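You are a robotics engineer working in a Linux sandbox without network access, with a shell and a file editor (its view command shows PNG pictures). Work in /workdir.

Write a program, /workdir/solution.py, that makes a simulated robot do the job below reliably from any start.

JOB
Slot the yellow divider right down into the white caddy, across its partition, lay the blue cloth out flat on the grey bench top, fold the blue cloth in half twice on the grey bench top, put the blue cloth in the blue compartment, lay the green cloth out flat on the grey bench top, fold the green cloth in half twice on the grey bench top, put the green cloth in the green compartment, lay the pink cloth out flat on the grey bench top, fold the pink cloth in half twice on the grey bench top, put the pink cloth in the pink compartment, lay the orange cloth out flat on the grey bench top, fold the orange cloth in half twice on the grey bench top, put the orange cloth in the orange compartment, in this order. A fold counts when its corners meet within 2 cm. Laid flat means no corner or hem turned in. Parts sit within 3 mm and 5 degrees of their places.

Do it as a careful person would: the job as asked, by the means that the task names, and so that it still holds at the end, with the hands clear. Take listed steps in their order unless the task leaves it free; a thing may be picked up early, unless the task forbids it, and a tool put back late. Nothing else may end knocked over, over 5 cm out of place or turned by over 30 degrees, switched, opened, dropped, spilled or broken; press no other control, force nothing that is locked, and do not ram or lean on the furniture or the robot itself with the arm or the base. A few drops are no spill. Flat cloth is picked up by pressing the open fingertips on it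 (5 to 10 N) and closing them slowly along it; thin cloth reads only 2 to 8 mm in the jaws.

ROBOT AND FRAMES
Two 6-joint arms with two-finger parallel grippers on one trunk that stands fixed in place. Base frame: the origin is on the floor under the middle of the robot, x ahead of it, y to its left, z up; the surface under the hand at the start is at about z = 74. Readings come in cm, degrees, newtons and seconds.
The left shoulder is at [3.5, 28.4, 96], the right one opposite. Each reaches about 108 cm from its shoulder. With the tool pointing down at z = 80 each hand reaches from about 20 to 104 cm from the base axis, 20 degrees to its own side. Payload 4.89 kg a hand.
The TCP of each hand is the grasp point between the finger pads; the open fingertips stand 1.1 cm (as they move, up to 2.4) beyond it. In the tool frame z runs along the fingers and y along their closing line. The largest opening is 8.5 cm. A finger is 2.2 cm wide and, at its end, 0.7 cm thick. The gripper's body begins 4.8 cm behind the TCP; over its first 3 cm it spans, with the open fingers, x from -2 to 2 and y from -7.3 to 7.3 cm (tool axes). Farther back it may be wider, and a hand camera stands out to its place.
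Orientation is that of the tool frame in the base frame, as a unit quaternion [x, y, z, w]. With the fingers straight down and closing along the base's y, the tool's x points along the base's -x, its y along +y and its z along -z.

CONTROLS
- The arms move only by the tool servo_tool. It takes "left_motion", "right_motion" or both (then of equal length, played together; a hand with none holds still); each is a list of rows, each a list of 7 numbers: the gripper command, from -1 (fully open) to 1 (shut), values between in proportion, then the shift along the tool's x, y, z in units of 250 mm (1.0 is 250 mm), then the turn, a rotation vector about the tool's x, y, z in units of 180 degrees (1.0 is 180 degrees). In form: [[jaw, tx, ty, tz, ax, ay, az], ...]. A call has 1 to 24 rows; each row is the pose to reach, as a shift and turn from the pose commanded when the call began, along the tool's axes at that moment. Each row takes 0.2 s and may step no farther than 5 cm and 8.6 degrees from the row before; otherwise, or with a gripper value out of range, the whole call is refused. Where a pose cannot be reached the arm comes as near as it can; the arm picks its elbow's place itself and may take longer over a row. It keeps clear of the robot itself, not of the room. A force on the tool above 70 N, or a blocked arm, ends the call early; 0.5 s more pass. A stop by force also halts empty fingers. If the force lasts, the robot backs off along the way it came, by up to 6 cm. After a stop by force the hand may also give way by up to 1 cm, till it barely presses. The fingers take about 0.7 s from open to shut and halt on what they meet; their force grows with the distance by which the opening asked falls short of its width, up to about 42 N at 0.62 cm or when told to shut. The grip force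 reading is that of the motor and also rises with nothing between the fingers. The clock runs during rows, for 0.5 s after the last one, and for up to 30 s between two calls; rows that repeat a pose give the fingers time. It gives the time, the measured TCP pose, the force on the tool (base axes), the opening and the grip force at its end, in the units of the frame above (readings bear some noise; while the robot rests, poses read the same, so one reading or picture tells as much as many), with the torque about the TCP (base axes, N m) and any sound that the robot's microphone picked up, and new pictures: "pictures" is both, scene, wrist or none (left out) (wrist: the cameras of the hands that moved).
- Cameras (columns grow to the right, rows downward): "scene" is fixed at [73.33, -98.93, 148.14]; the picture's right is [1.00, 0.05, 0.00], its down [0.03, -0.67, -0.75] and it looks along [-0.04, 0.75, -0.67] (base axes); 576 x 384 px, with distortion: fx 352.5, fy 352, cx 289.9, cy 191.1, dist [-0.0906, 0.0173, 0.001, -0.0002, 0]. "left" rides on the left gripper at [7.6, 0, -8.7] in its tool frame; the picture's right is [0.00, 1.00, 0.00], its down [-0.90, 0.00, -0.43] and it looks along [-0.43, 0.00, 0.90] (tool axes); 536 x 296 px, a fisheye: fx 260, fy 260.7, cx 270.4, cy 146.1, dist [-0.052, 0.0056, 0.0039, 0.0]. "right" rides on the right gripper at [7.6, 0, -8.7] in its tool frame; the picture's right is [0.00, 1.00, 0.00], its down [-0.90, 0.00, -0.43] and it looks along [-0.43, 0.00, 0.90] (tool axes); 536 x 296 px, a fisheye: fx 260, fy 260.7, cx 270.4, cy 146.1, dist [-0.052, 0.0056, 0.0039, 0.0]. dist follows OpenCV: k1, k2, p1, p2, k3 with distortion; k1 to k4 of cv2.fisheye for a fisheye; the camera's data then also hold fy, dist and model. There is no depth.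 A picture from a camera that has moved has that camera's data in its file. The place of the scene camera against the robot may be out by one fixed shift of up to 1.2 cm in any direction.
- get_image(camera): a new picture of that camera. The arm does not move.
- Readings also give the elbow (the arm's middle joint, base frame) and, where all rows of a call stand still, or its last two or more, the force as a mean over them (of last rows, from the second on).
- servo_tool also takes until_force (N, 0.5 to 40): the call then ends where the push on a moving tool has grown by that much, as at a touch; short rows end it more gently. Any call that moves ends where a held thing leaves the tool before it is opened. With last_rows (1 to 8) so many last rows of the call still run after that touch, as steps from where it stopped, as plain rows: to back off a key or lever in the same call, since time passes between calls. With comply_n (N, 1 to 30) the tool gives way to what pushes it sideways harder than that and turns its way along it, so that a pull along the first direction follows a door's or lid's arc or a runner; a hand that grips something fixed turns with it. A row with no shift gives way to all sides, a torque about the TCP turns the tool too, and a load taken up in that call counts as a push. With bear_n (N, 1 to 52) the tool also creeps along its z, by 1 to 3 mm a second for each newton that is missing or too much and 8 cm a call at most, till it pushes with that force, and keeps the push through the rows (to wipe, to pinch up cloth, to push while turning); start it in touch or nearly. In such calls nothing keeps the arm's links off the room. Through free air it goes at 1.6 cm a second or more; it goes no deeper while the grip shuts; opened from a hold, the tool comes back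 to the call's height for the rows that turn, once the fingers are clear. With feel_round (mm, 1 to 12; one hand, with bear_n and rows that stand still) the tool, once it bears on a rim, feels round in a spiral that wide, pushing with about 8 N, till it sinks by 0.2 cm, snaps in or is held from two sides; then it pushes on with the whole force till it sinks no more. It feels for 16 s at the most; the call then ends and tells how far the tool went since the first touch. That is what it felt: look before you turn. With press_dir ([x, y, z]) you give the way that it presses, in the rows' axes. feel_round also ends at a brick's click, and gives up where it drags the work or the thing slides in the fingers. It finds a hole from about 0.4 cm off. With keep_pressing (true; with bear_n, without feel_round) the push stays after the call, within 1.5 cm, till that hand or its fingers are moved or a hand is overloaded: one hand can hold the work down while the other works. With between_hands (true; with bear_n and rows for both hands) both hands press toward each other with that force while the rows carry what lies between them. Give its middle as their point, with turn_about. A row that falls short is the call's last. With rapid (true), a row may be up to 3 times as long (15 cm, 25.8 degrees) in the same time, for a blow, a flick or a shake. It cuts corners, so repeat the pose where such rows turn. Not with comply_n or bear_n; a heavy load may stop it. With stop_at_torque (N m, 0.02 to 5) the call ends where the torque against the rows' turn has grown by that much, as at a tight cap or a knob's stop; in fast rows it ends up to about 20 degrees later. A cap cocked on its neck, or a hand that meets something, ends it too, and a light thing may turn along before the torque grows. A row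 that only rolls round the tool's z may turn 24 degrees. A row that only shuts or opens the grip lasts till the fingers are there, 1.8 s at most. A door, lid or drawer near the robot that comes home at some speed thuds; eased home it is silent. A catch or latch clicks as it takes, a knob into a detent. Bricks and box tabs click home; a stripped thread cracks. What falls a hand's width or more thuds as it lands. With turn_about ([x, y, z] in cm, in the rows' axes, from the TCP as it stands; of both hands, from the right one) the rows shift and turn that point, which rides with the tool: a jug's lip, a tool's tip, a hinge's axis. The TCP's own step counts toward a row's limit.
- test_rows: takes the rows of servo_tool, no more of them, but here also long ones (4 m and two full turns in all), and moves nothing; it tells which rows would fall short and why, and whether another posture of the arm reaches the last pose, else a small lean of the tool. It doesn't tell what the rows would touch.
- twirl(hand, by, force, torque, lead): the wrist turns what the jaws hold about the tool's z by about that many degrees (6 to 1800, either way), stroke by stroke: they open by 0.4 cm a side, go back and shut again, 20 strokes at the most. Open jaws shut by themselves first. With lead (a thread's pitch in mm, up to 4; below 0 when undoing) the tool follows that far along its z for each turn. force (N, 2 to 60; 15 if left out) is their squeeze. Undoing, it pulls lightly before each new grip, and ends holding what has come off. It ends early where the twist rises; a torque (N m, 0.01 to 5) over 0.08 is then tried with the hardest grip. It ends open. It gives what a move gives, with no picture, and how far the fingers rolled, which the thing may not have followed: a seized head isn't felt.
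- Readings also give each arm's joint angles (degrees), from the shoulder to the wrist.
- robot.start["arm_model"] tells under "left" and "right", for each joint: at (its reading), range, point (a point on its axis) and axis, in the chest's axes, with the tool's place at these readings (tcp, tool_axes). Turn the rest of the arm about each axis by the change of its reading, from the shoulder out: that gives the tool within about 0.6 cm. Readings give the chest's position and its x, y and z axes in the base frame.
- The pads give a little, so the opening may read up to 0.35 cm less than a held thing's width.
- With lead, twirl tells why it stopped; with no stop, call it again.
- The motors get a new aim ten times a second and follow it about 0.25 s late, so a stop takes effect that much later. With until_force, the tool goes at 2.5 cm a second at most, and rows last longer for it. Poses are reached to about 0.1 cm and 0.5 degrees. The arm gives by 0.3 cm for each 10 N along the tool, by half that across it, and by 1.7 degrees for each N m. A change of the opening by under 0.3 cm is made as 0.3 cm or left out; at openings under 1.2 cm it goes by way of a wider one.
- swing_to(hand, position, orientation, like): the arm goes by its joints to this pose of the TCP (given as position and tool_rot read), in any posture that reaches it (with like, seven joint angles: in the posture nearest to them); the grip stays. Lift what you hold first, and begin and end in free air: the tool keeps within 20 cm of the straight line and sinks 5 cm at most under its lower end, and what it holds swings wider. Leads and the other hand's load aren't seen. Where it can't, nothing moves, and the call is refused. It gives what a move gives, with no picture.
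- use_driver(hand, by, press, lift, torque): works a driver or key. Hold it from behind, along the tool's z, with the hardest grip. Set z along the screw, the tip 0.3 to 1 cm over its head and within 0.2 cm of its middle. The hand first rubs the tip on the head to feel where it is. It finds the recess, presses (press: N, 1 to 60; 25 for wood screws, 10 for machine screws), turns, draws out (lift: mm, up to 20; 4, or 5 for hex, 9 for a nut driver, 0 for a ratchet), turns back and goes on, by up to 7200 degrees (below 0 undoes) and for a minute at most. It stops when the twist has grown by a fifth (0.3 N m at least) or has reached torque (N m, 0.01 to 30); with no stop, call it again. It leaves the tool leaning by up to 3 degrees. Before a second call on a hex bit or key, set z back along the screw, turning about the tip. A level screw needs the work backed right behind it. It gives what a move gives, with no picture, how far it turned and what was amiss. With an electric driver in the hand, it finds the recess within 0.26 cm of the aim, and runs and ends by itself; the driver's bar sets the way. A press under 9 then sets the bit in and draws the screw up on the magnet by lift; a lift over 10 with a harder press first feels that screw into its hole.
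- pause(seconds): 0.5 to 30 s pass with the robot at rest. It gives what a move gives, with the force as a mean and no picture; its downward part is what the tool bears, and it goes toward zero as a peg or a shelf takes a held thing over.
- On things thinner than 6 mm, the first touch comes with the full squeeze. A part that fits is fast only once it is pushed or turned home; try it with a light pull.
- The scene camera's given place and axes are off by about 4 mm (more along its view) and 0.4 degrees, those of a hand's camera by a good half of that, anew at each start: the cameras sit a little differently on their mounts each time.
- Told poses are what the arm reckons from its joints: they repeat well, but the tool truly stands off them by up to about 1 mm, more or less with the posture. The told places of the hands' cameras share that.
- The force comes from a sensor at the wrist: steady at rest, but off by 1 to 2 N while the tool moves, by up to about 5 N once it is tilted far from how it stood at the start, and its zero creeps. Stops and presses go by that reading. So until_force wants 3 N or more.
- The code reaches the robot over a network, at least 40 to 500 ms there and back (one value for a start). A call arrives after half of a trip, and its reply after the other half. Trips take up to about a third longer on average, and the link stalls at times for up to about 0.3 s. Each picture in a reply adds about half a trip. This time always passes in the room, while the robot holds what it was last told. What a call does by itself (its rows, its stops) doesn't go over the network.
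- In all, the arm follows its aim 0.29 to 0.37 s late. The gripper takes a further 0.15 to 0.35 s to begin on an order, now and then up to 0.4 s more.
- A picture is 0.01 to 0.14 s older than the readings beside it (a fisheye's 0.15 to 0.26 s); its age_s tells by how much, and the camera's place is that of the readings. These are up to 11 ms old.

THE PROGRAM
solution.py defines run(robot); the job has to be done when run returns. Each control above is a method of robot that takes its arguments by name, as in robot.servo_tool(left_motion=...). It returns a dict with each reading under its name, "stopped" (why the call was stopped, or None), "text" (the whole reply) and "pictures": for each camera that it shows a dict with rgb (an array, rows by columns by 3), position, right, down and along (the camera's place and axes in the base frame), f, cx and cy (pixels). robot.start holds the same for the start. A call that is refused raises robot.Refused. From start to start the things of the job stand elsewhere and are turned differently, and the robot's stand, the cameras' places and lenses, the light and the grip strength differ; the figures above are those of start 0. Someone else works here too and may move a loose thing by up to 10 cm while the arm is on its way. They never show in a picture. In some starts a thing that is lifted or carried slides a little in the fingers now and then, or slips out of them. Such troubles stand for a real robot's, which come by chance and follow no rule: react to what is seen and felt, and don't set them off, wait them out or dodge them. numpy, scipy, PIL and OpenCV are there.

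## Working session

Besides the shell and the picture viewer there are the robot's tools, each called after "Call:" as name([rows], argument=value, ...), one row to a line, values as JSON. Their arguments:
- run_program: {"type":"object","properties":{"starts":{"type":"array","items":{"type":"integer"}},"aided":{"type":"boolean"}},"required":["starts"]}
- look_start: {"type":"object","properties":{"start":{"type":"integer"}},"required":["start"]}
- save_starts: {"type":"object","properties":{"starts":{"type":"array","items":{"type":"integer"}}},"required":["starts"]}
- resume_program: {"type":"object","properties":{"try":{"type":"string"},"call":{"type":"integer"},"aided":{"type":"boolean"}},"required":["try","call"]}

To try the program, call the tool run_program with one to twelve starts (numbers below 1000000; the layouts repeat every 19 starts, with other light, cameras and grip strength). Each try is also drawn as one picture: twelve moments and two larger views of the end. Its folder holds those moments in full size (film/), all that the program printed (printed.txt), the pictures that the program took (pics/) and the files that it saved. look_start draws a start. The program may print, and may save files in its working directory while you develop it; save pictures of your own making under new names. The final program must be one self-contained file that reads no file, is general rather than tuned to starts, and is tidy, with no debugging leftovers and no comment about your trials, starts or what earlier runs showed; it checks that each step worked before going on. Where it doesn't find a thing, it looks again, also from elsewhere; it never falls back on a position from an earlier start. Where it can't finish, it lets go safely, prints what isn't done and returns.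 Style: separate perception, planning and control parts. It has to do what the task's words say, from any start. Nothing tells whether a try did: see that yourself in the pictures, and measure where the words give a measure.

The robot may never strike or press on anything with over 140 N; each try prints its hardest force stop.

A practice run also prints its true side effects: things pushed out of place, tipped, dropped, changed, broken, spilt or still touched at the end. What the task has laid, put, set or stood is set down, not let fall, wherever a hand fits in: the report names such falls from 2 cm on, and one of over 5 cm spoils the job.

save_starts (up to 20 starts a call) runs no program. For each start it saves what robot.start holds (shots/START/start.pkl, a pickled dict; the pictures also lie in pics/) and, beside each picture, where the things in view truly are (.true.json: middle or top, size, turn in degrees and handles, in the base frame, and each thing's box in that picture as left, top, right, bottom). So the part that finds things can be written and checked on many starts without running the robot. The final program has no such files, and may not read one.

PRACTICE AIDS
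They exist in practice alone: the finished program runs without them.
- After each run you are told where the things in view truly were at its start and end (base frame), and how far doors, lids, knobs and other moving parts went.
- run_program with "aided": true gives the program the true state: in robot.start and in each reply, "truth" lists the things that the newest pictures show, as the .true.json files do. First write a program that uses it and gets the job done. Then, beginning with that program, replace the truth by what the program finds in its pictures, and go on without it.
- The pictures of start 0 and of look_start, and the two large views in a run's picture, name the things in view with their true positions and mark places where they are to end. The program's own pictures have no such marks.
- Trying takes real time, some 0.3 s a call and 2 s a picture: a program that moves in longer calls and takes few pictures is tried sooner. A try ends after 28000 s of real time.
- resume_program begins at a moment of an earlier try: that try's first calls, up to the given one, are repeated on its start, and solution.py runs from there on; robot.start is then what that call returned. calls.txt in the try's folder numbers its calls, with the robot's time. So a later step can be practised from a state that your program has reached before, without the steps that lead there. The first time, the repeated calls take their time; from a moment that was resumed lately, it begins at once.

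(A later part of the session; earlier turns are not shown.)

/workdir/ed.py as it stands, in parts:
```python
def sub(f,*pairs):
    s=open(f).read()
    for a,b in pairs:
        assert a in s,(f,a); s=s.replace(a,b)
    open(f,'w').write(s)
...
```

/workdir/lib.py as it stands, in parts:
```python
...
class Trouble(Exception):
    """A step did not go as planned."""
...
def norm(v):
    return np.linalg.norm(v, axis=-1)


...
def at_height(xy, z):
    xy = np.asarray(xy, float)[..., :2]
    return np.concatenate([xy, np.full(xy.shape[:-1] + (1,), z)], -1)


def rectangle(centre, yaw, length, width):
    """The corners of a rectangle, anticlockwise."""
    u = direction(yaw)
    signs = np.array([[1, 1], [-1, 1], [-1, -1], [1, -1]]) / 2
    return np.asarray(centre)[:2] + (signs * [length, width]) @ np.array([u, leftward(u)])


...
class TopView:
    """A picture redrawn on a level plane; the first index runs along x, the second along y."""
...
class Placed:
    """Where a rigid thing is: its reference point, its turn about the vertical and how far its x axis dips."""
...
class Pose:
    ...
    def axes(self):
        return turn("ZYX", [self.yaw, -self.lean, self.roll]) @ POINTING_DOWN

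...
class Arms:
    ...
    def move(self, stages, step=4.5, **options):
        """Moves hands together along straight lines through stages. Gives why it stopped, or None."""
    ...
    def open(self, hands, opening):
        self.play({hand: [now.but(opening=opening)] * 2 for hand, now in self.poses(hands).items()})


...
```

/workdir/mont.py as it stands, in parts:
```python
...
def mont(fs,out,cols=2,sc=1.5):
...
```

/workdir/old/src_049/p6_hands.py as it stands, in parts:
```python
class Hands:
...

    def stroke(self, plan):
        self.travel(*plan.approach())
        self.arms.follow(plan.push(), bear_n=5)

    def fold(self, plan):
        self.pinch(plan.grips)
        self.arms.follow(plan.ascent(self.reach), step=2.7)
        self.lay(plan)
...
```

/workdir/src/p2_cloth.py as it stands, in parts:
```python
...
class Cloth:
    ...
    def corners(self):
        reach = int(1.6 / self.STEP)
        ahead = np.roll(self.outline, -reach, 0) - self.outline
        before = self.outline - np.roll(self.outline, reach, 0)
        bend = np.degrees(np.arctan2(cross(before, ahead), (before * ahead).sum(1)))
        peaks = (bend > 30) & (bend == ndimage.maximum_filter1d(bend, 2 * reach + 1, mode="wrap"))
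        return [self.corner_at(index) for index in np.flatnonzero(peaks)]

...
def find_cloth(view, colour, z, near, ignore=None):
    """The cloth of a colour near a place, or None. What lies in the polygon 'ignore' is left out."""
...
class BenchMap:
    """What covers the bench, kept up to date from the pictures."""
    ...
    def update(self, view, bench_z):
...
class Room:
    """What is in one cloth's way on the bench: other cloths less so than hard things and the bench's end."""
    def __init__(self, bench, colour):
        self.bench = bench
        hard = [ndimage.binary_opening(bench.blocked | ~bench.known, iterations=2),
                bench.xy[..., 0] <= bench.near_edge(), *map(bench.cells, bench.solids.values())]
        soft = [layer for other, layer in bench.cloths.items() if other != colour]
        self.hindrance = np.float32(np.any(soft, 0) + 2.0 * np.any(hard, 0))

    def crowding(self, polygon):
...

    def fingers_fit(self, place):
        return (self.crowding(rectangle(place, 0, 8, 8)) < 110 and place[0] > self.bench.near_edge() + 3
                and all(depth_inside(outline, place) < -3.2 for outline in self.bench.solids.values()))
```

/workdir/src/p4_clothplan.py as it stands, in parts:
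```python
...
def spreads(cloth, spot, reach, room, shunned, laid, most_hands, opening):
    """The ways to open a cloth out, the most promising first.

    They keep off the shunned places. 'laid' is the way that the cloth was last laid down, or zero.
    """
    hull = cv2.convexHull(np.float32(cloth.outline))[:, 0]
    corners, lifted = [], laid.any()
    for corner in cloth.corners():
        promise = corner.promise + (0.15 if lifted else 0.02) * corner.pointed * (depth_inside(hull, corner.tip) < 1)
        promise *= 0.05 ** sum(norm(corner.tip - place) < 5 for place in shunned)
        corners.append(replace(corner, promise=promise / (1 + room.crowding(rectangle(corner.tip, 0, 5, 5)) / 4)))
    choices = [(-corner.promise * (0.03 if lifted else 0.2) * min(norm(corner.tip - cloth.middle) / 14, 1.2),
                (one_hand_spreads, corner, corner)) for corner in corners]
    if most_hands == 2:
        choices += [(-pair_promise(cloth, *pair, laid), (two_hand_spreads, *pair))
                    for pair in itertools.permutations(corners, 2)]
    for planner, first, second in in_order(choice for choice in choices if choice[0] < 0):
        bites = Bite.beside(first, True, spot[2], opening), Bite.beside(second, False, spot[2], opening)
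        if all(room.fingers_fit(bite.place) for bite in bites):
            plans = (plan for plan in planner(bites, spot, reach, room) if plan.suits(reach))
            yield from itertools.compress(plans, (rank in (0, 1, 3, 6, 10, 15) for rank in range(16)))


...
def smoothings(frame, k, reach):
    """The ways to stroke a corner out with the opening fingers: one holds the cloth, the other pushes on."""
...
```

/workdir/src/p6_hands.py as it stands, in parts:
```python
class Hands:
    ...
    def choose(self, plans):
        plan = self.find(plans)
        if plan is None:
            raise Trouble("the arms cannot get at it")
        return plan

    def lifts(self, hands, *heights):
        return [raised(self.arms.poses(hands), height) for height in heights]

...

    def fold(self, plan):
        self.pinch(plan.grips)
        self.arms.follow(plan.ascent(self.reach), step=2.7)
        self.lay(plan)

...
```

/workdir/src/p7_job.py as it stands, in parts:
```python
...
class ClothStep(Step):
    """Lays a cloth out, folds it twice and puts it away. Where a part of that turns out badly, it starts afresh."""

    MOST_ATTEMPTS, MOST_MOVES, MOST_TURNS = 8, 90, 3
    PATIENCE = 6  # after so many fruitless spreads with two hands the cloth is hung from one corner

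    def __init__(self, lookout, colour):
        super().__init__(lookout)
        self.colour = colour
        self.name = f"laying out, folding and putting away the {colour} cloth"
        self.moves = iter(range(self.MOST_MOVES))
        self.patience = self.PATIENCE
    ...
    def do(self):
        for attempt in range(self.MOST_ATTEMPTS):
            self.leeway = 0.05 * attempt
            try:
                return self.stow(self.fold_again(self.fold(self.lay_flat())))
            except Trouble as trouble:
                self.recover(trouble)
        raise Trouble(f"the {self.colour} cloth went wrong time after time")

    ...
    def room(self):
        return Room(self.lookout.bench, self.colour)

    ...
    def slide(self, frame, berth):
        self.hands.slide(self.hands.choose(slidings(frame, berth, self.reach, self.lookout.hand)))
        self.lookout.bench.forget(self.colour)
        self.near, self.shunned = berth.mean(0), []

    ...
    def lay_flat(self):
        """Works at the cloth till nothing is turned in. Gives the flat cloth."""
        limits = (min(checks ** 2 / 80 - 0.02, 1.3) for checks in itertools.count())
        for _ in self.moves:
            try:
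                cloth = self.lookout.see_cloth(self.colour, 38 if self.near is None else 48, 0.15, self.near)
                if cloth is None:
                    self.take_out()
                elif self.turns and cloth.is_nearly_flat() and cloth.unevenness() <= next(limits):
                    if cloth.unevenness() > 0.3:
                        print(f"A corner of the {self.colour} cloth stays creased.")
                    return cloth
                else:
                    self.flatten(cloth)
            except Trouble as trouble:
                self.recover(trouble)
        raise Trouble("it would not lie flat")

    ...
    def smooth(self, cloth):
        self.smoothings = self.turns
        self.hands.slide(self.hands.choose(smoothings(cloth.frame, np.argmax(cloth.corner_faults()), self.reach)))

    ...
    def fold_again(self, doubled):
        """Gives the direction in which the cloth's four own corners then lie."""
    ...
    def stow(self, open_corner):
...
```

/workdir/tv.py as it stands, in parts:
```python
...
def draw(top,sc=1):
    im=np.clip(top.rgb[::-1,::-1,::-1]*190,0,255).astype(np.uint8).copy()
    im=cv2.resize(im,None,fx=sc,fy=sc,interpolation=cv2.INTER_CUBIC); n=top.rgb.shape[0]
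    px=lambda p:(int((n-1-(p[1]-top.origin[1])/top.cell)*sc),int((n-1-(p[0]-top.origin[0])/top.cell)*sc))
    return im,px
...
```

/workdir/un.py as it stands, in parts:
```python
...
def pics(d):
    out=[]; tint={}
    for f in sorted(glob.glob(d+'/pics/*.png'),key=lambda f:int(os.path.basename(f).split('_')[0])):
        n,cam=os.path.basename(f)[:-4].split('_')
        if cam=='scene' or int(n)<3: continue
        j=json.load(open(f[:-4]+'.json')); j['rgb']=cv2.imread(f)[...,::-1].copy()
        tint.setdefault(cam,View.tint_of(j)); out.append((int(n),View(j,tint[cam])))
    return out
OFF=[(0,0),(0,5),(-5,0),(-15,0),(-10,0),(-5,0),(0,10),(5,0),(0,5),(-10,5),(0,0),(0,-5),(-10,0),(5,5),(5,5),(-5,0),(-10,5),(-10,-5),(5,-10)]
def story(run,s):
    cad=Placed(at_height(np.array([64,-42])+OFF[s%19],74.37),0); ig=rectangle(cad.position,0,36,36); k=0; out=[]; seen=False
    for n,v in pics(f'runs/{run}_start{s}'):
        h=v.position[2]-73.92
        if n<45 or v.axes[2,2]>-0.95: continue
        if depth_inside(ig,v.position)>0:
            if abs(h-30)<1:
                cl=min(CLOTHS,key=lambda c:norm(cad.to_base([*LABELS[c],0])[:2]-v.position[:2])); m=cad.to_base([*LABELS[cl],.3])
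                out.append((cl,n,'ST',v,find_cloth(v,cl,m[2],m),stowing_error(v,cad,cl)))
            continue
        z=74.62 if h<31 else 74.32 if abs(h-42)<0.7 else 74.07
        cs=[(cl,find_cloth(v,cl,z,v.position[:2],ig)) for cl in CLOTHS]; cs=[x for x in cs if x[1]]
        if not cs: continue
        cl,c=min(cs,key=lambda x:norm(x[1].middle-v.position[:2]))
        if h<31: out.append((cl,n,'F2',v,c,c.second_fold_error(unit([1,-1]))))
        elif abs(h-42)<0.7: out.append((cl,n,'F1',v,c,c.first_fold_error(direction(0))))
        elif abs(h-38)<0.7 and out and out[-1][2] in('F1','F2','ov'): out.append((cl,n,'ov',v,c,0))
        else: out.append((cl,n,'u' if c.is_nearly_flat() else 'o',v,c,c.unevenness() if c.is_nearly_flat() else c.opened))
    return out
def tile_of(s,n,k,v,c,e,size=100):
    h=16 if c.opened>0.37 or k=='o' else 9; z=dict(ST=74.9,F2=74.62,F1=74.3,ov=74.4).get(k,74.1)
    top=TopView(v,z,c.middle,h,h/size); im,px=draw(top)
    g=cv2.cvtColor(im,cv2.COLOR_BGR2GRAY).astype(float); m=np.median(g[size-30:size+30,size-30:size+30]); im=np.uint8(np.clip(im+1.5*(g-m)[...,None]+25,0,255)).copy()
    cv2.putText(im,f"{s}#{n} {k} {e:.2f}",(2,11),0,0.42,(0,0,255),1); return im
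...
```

View /workdir/v/b.png

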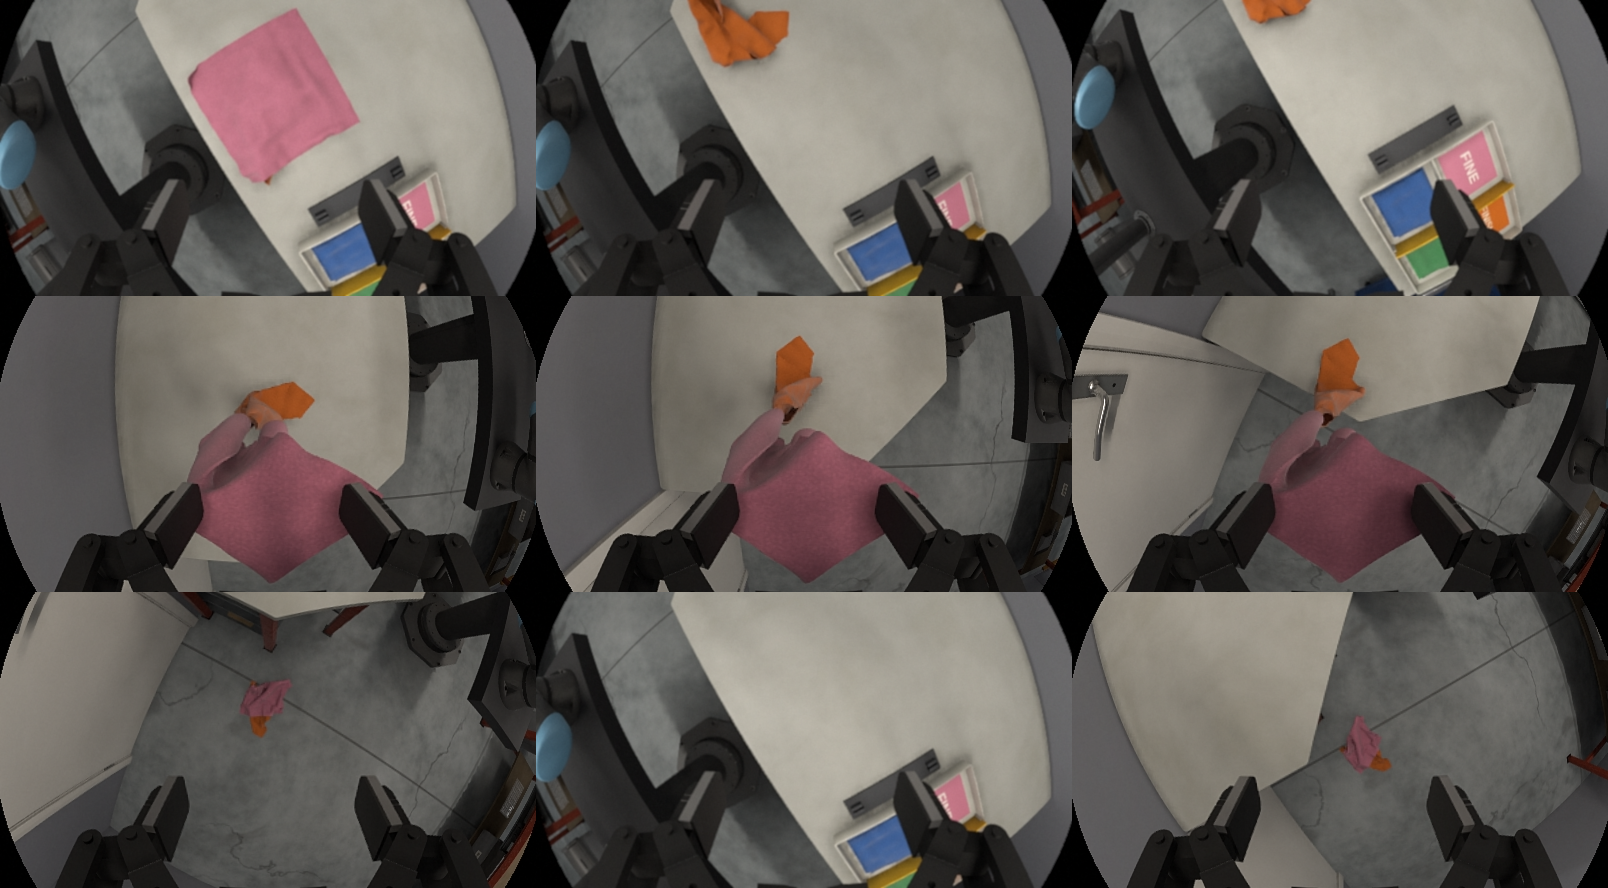

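View /workdir/v/a.png

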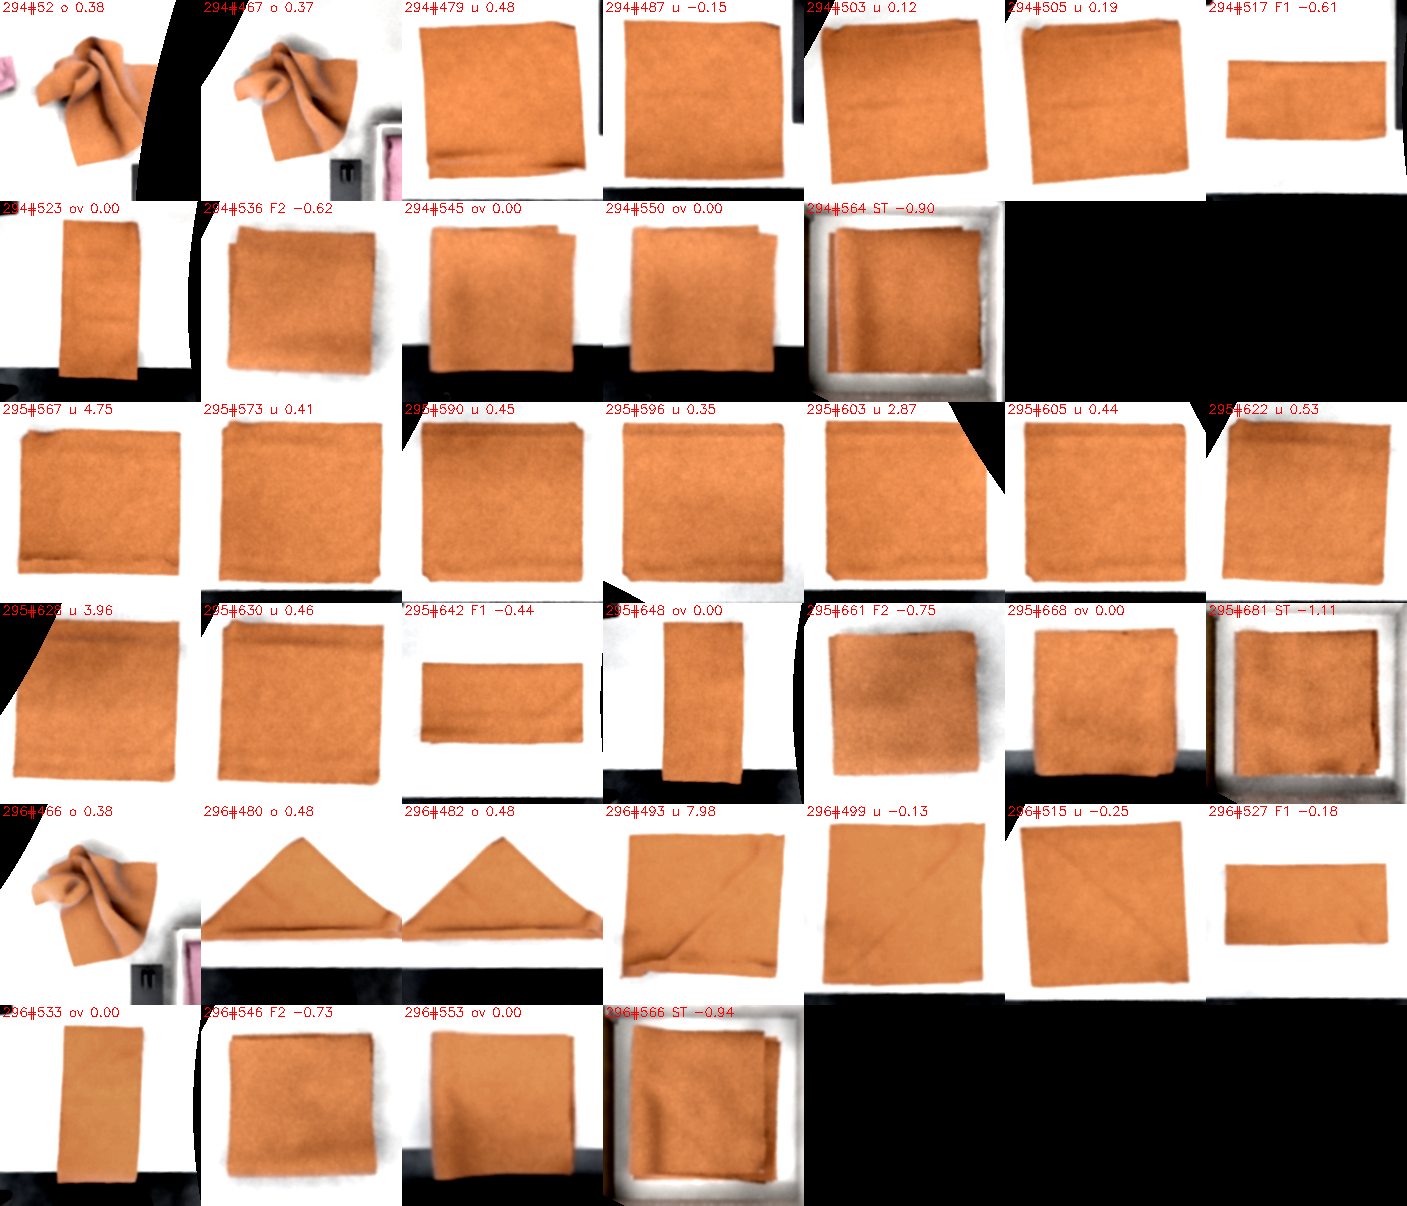

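```bash
cd /workdir && cat > /tmp/a.py <<'E'
from un import *
S=[r for r in story('061',295) if r[0]=='orange'][:12]
T=[tile_of(295,*r[1:],size=190) for r in S]
mont(T,'v/a.png',4,1)
E
PYTHONPATH=.:$PYTHONPATH python3 /tmp/a.py; cat src/p3_plan.py | sed -n 1,200p
```

```text
# ======================================================================================
# Planning
# ======================================================================================

POINTING_DOWN = np.diag([-1.0, 1.0, -1.0])
CAMERA_IN_TOOL = np.array([7.6, 0.0, -8.7])
FINGERTIP_HALF_SIZE = np.array([1.1, 0.7])
FINGER_RISE = 1.3  # how far the fingertips draw back as they open


@dataclass(frozen=True)
class Pose:
    """A pose of a hand. At yaw 0 and lean 0 the fingers point down and close along the base's y;
    a positive lean swings them away from the hand's camera."""
    position: np.ndarray
    yaw: float = 0.0
    lean: float = 0.0
    opening: float = FULL_OPENING
    roll: float = 0.0

    @classmethod
    def of(cls, position, axes, rough_yaw, opening):
        yaw, pitch, roll = Rotation.from_matrix(axes @ POINTING_DOWN).as_euler("ZYX", degrees=True)
        return cls(np.array(position, float), wrap(yaw, about=rough_yaw), -pitch, opening, roll)

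    @cached_property
    def axes(self):
        return turn("ZYX", [self.yaw, -self.lean, self.roll]) @ POINTING_DOWN

    @property
    def xy(self):
        return self.position[:2]

    @property
    def tips(self):
        return self.position + (FINGERTIP - FINGER_RISE * (self.opening / FULL_OPENING) ** 2) * self.axes[:, 2]

    def but(self, **changes):
        return replace(self, **changes)

    def at(self, xy=None, z=None):
        return self.but(position=at_height(self.xy if xy is None else xy, self.position[2] if z is None else z))

    def raised(self, by):
        return self.at(z=self.position[2] + by)

    def spun(self, by):
        """The pose turned about the hand's own axis."""
        return Pose.of(self.position, self.axes @ turn("z", -by), self.yaw + by, self.opening)

    def swung(self, by):
        """The pose turned about the line between the fingertips, with the wrist going away from the camera."""
        pose = Pose.of(self.position, self.axes @ turn("y", by), self.yaw, self.opening)
        return pose.but(position=pose.position + self.tips - pose.tips)

    def angle_to(self, other):
        """How far, at the most, the hand turns on the straight way to another pose."""
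        return np.hypot(abs(other.yaw - self.yaw) + abs(other.roll - self.roll), other.lean - self.lean)

    def toward(self, other, share):
        return Pose(*(a + share * (b - a) for a, b in zip(astuple(self), astuple(other))))


def touching(xy, z, yaw, opening=0.0, tilt=(0.0, 0.0)):
    """The pose that has the fingertips over a place and their lowest edge at a height.

    'tilt' points the way that the wrist leans; its length is the angle.
    """
    pose = Pose(at_height(xy, z), yaw, -direction(yaw) @ tilt, opening, -leftward(direction(yaw)) @ tilt)
    edge = abs(pose.axes[2, :2]) @ (FINGERTIP_HALF_SIZE + [0, opening / 2])
    return pose.but(position=2 * pose.position - pose.tips).raised(edge)


def viewpoint(xy, z, yaw=0.0, lean=-14.0):
    """The pose that puts the hand's camera over a place, which then shows clear of the fingers."""
    pose = Pose(at_height(xy, z), yaw, lean)
    return pose.but(position=pose.position - pose.axes @ CAMERA_IN_TOOL)


class Reach:
    """A simple model of the two arms: what they reach and how near they come to each other."""

    PLATE_EDGE = (10.5, -15.0)  # the upper front edge of the plate that bears the arms: ahead of and above their bases

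    def __init__(self, start):
        self.bench_x, self.bench_z = 0.0, NOMINAL_BENCH_Z  # the bench's near edge
        self.base = {}
        for hand in HANDS:
            model = start["arm_model"][hand]
            joints = np.array(model["point"]) + start["chest position"]
            tcp = np.array(model["tcp"]) + start["chest position"]
            sideways = np.array(model["axis"][1])
            in_plane = joints - np.outer(joints @ sideways, sideways)
            self.base[hand] = joints[0]
            self.length = norm(in_plane[3] - in_plane[1]) + norm(in_plane[4] - in_plane[3])
            self.offset = abs((joints[5] - joints[0]) @ sideways)
            self.hand_length = abs((joints[5] - tcp) @ model["axis"][6])
            self.wrist_length = abs((joints[6] - joints[5]) @ model["axis"][5])

    def wrist(self, pose):
        return pose.position - self.hand_length * pose.axes[:, 2]

    def bearing(self, hand, xy):
        """The heading of the arm's plane; the hand can turn nearly half a turn either way from it."""
        ray = np.asarray(xy)[:2] - self.base[hand][:2]
        return heading(ray) + SIDE[hand] * np.degrees(np.arcsin(min(1.0, self.offset / norm(ray))))

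    def wrist_joints(self, hand, pose):
        """The places of the wrist's three joints, from the hand's to the forearm's."""
        wrist = self.wrist(pose)
        left = at_height(direction(self.bearing(hand, wrist) + 90), 0)
        bend = wrist - self.wrist_length * unit(np.cross(pose.axes[:, 2], left))
        return wrist, bend, bend + SIDE[hand] * self.offset * left

    def spare(self, hand, pose):
        """How much of the arm's length is left over in this pose."""
        return self.length - norm(self.wrist_joints(hand, pose)[2] - self.base[hand])

    def reaches(self, hand, pose):
        wrist, bend, forearm = self.wrist_joints(hand, pose)
        base = self.base[hand]
        clears_trunk = norm(np.maximum((bend - base)[::2] - self.PLATE_EDGE, 0)) > 4.8 and forearm[0] > base[0] + 15
        clears_bench = norm(np.maximum([self.bench_x - forearm[0], forearm[2] - self.bench_z], 0)) > 8.3
        twist = wrap(heading((bend - wrist) @ pose.axes), about=pose.yaw - self.bearing(hand, wrist))
        return (clears_trunk and clears_bench and wrist[0] > base[0] + 16.5 and norm(forearm - base) < self.length - 2.5
                and abs(twist) < 168)

    def allows(self, *stages, gap=1.5):
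        return all(all(self.reaches(*item) for item in poses.items()) and self.gap(self.with_rests(poses)) > gap
                   for poses in stages)

    def passes(self, first, last):
        """Whether the arms keep clear of each other on the straight way between two pairs of poses."""
        least = min(3.3, self.gap(first), max(self.gap(last), 1.5)) - 0.3
        return all(self.gap({hand: first[hand].toward(last[hand], share) for hand in HANDS}) > least
                   for share in np.linspace(0.1, 1, 10))

    def drawn_in(self, hand, pose):
        """The pose, moved toward the arm's base as far as it takes to reach it with ease."""
        for _ in range(60):
            if self.spare(hand, pose) > 4:
                break
            pose = pose.at(pose.xy + unit(self.base[hand][:2] - pose.xy))
        return pose

    def balls(self, hand, pose):
        """Middles and radii of balls that cover the hand, its camera, the wrist and the forearm."""
        wrist, bend, forearm = self.wrist_joints(hand, pose)
        forward = at_height(direction(self.bearing(hand, wrist)), 0)
        spread = 2.0 + pose.opening / 3
        in_tool = [(0, pose.opening / 2, 0), (0, -pose.opening / 2, 0), (0, spread, -6), (0, -spread, -6),
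                   CAMERA_IN_TOOL, (0, 0, -12), (0, 0, -18)]
        on_arm = [wrist, (wrist + bend) / 2, bend, (bend + forearm) / 2,
                  *(forearm - back * forward for back in (0, 8, 16))]
        middles = np.vstack([pose.position + np.array(in_tool) @ pose.axes.T, on_arm])
        return middles, np.array([2.0, 2.0, 2.8, 2.8, 3.2, 4.8, 4.8] + [5.0] * len(on_arm))

    def gap(self, poses):
        """The least distance between the two arms."""
        (a, radii_a), (b, radii_b) = (self.balls(hand, poses[hand]) for hand in HANDS)
        return float((norm(a[:, None] - b) - radii_a[:, None] - radii_b).min())

    def rest(self, hand, yaw=0.0):
        """A pose out of the way of the other hand and of its camera."""
        return Pose(at_height(self.base[hand][:2] + [40.0, SIDE[hand] * 8.0], self.bench_z + 30),
                    float(np.clip(yaw, -120, 120)))

    def with_rests(self, poses, now=None):
        return {hand: poses.get(hand) or self.rest(hand, now[hand].yaw if now else 0.0) for hand in HANDS}

    def midway(self, hand, first, last):
        """The pose, within easy reach, to pass between two others. A hand doesn't turn while it lies on its side."""
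        pose, flatter = first.toward(last, 0.5), max(first, last, key=lambda end: abs(end.roll))
        return self.drawn_in(hand, pose.but(yaw=flatter.yaw) if abs(flatter.roll) > 40 else pose)

    def route(self, now, goals):
        """The stages that take the hands to goals, over the things on the bench and round each other."""
        goals = self.with_rests(goals, now)
        clear = self.bench_z + FINGERTIP + 7
        first, last = ({hand: pose.at(z=max(pose.position[2], clear)) for hand, pose in poses.items()}
                       for poses in (now, goals))
        ways = [[]] + [[{**first, hand: last[hand]}] for hand in HANDS]
        for hand in HANDS:
            aside = self.rest(hand, first[hand].yaw)
            ways.append([{**first, hand: aside}, {**last, hand: aside}])
        apart = [self.with_rests({}, poses) for poses in (first, last)]
        via = next((via for via in ways if all(map(self.passes, [first] + via, via + [last]))), apart)
        stages = [first]
        for stage in (*via, last):
            stages += [{hand: self.midway(hand, stages[-1][hand], stage[hand]) for hand in HANDS}, stage]
        return stages + [goals]

    def lookout(self, hand, xy, z, yaw):
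        """The pose, turned as little as may be from a yaw, from which a hand looks down on a place."""
        wished = [viewpoint(xy, z, angle) for angle in range(-120, 121, 30)]
        options = [(self.drawn_in(hand, pose), pose) for pose in wished]
        return min(((norm(pose.xy - wish.xy) + abs(pose.yaw - yaw) / 30, pose) for pose, wish in options
                    if self.allows({hand: pose})), key=lambda option: option[0], default=(np.inf, None))
```

View /workdir/v/a.png

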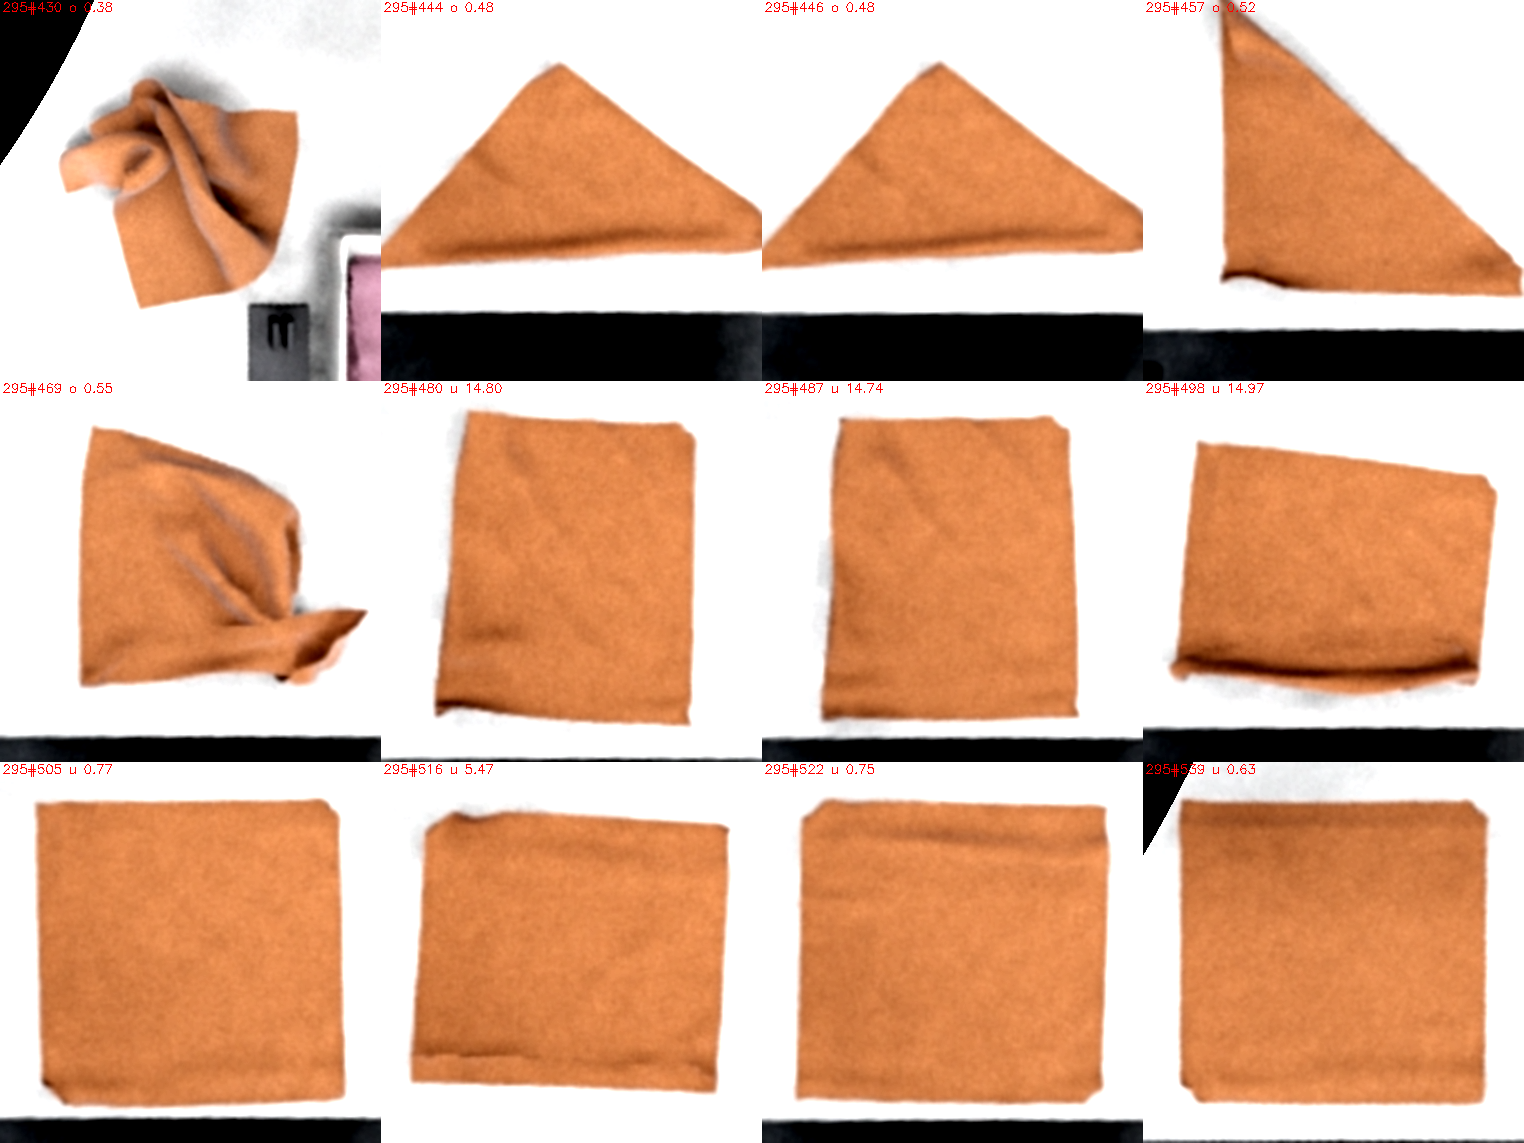

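```bash
cd /workdir
cat > /tmp/e.py <<'E'
from ed import sub
sub('src/p2_cloth.py',
("""        soft = [layer for other, layer in bench.cloths.items() if other != colour]
        self.hindrance = np.float32(np.any(soft, 0) + 2.0 * np.any(hard, 0))
""","""        self.other_cloths = np.any([layer for other, layer in bench.cloths.items() if other != colour], 0)
        self.hindrance = np.float32(self.other_cloths + 2.0 * np.any(hard, 0))
"""),
("""    def fingers_fit(self, place):""","""    def is_by_other_cloth(self, place):
        return self.other_cloths[norm(self.bench.xy - place) < 4.5].any()

    def fingers_fit(self, place):"""))
sub('src/p4_clothplan.py',
("""    They keep off the shunned places. 'laid' is the way that the cloth was last laid down, or zero.
""","""    They keep off the shunned places, and off other cloths, since two that are pinched together may snag.
    'laid' is the way that the cloth was last laid down, or zero.
"""),
("""        corners.append(replace(corner, promise=promise / (1""","""        promise *= 1e-6 ** room.is_by_other_cloth(corner.tip + 2 * (corner.ahead + corner.behind))
        corners.append(replace(corner, promise=promise / (1"""))
sub('src/p6_hands.py',
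("""    def fold(self, plan):""","""    def stroke(self, plan):
        \"\"\"Slides the fingers apart on a cloth, and slackens them just above it, lest it stay stretched on them.\"\"\"
        self.slide(plan)
        self.arms.move(self.lifts(plan.stops[0], 2.5))
        self.arms.open(plan.stops[0], 4.0)

    def fold(self, plan):"""))
sub('src/p7_job.py',
("8, 90, 3","8, 60, 3"),
("""            self.leeway = 0.05 * attempt
            try:
                return self.stow(self.fold_again(self.fold(self.lay_flat())))""","""            flat, self.leeway = self.lay_flat(), 0.05 * attempt
            try:
                return self.stow(self.fold_again(self.fold(flat)))"""),
('raise Trouble("it would not lie flat")','raise Trouble(f"the {self.colour} cloth would not lie flat")'),
("self.hands.slide(self.hands.choose(smoothings(","self.hands.stroke(self.hands.choose(smoothings("))
E
PYTHONPATH=.:$PYTHONPATH python3 /tmp/e.py && ./build.sh
cat > /tmp/a.py <<'E'
from un import *
T=[]
for run,ss in (('061',range(291,297)),('053',range(285,291))):
  for s in ss:
    P=pics(f'runs/{run}_start{s}'); S=story(run,s) if s!=293 else None
    cad=Placed(at_height(np.array([64,-42])+OFF[s%19],74.37),0)
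    for col in ('pink',):
        n0=308 if s==293 else [r[1] for r in S if r[0]==col and abs(r[3].position[2]-112)<1 and r[1]>150][0]
        b=BenchMap(); b.solids['caddy']=rectangle(cad.position,0,36,36)
        for n,v in P:
            if n<=n0 and v.axes[2,2]<-0.95 and v.position[2]>100: b.update(v,74); last=v
        c=find_cloth(last,col,74.1,last.position[:2],b.solids['caddy']); room=Room(b,col)
        top=TopView(last,74.1,c.middle,18,0.12); im,px=draw(top)
        for k in c.corners():
            p=k.tip+2*(k.ahead+k.behind); bad=room.is_by_other_cloth(p)
            cv2.circle(im,px(p),int(2.7/.12),(0,0,255) if bad else (0,160,0),1); cv2.putText(im,f'{k.promise:.2f}',px(k.tip),0,0.4,(0,0,0),1)
        T.append(im)
mont(T,'v/a.png',4,1)
E
PYTHONPATH=.:$PYTHONPATH python3 /tmp/a.py; cat ex.sh; cat src/x39.py | head -70
```

```text
#!/bin/bash
# ex.sh colour "k=v, ..."
cd /workdir; (cat src/x38.py src/x39.py; echo "COL = '$1'; V.update($2)") > src/e38.py; ./build.sh e38.py
V = dict(spin=150, gt=52, gs=0, slack=0.3, short=None, iron=0.0, h=0.12, deeper=0.0, aside=0.45, stow=False, rel=2.4, rh=0.15)
def _entry(self, share=1.0, sunk=1.0, swing=0.0, deep=1.0):
    tracks = [replace(track, splay=self.splay) for track in self.tracks]
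    poses = abreast(tracks, -share * (self.tilt - 34) / 20, -0.3 - sunk * (3.9 - self.splay / 45), self.tilt, self.OPENING * share)
    outward = swing * (0.4 - self.splay / 35) + sunk * self.splay / 75
    return {hand: pose.but(position=pose.position - [outward, 0, 0] + (hand == "right") * (deep * V["iron"] + V["deeper"]) * np.array([0, 1.0, 0])) for hand, pose in poses.items()}
def _closing(self):
    rising = (0.9, 0.75), (0.8, 0.5, 0.6), (0.7, 0.3, 1), (0.55, 0.15, 1)
    g = 1.35 / self.OPENING
    shutting = ((0.4, 0.15, 0.5), (g, 0.15), (g, 0.15), (g, 0.15, 0, .67), (g, 0.15, 0, .33), (g, 0.15, 0, 0), (0, 0, 0, 0), (0, 0, 0, 0)) if V["iron"] else ((0.4, 0.15, 0.5), (0.24, 0.15), (0.24, 0.15), (0, 0), (0, 0))
    return [self.entry(*point) for point in rising + shutting]
def _appr(self): return {hand: pose.but(position=pose.position - 4.7 * pose.axes[:, 2]) for hand, pose in self.entry(deep=0).items()}
Clamping.entry, Clamping.closing, Clamping.approach = _entry, _closing, _appr
def _arc(self, share, height, spun, along=0.0, opening=0.0):
    poses = {}
    for track, goal in zip(self.tracks, self.goals):
        (hand,), radius = track.yaws, norm(goal.origin - track.origin) / 2
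        first, last = (way.at(along - 2 * max(V["slack"], 0.1) * height, height * radius, tilt, opening)[hand]
                       for way, tilt in ((replace(track, splay=self.splay), self.tilt), (replace(goal, splay=V["gs"]), V["gt"])))
        poses[hand] = first.toward(last, share).spun(SIDE[hand] * spun * self.spin)
    return poses
Flipping.on_arc = _arc
Flipping.descent = lambda self: [self.on_arc(*p) for p in V.get("desc", ((0.72, 0.7, 0.8), (0.9, 0.35, 0.93), (1, V["h"], 1)))]
Flipping.retreat = lambda self: self.on_arc(1, V["rh"], 1, 4.5, V["rel"])
def flippings(kind, corners, places, edge, aside=0.0):
    depth, z = min(CLAMP_DEPTH, norm(corners[1] - corners[0]) / 2 - 3.75), edge.position[2]
    for (tilt, splay), spin in itertools.product(LEANS, (V["spin"], V["spin"] - 10)):
        tracks, goals = [], []
        for hand, corner, place in zip(HANDS, corners, places + aside / 0.45 * V["aside"] * max(1 - splay / 20, 0)):
            margin = clamp_margin(corner, edge)
            tracks.append(side_track(hand, corner, place, margin, depth, z))
            goals.append(side_track(hand, place, corner, margin + (0.15 + splay / 28 if V["short"] is None else V["short"]), depth + V["slack"], z))
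        yield kind(tracks, tilt, splay, goals, spin)
def run(robot):
    global RELEASE
    s = begin(robot); RELEASE = V["rel"]; w = s.fold_again(s.see(42, 0.4)); RELEASE = 2.4
    if V["stow"]: s.stow(w)
    else: s.see(30, 0.7).second_fold_error(w)
Stowing.on = lambda self, track, *point: {hand: pose.swung(V.get("skew", self.SKEW + self.splay / 3)) for hand, pose in track.at(*point).items()}
def run(robot):
    s = begin(robot)
    if V.get("flat"):
        c = s.see(48, 0.15); probe(s.arms, "flat", COL); builtins.print(c.corner_faults().round(2)); c = s.fold(c); probe(s.arms, "F1", COL)
    else: c = s.see(42, 0.4)
    w = s.fold_again(c)
    if V["stow"]: s.stow(w)
    else: s.see(30, 0.7).second_fold_error(w)
```

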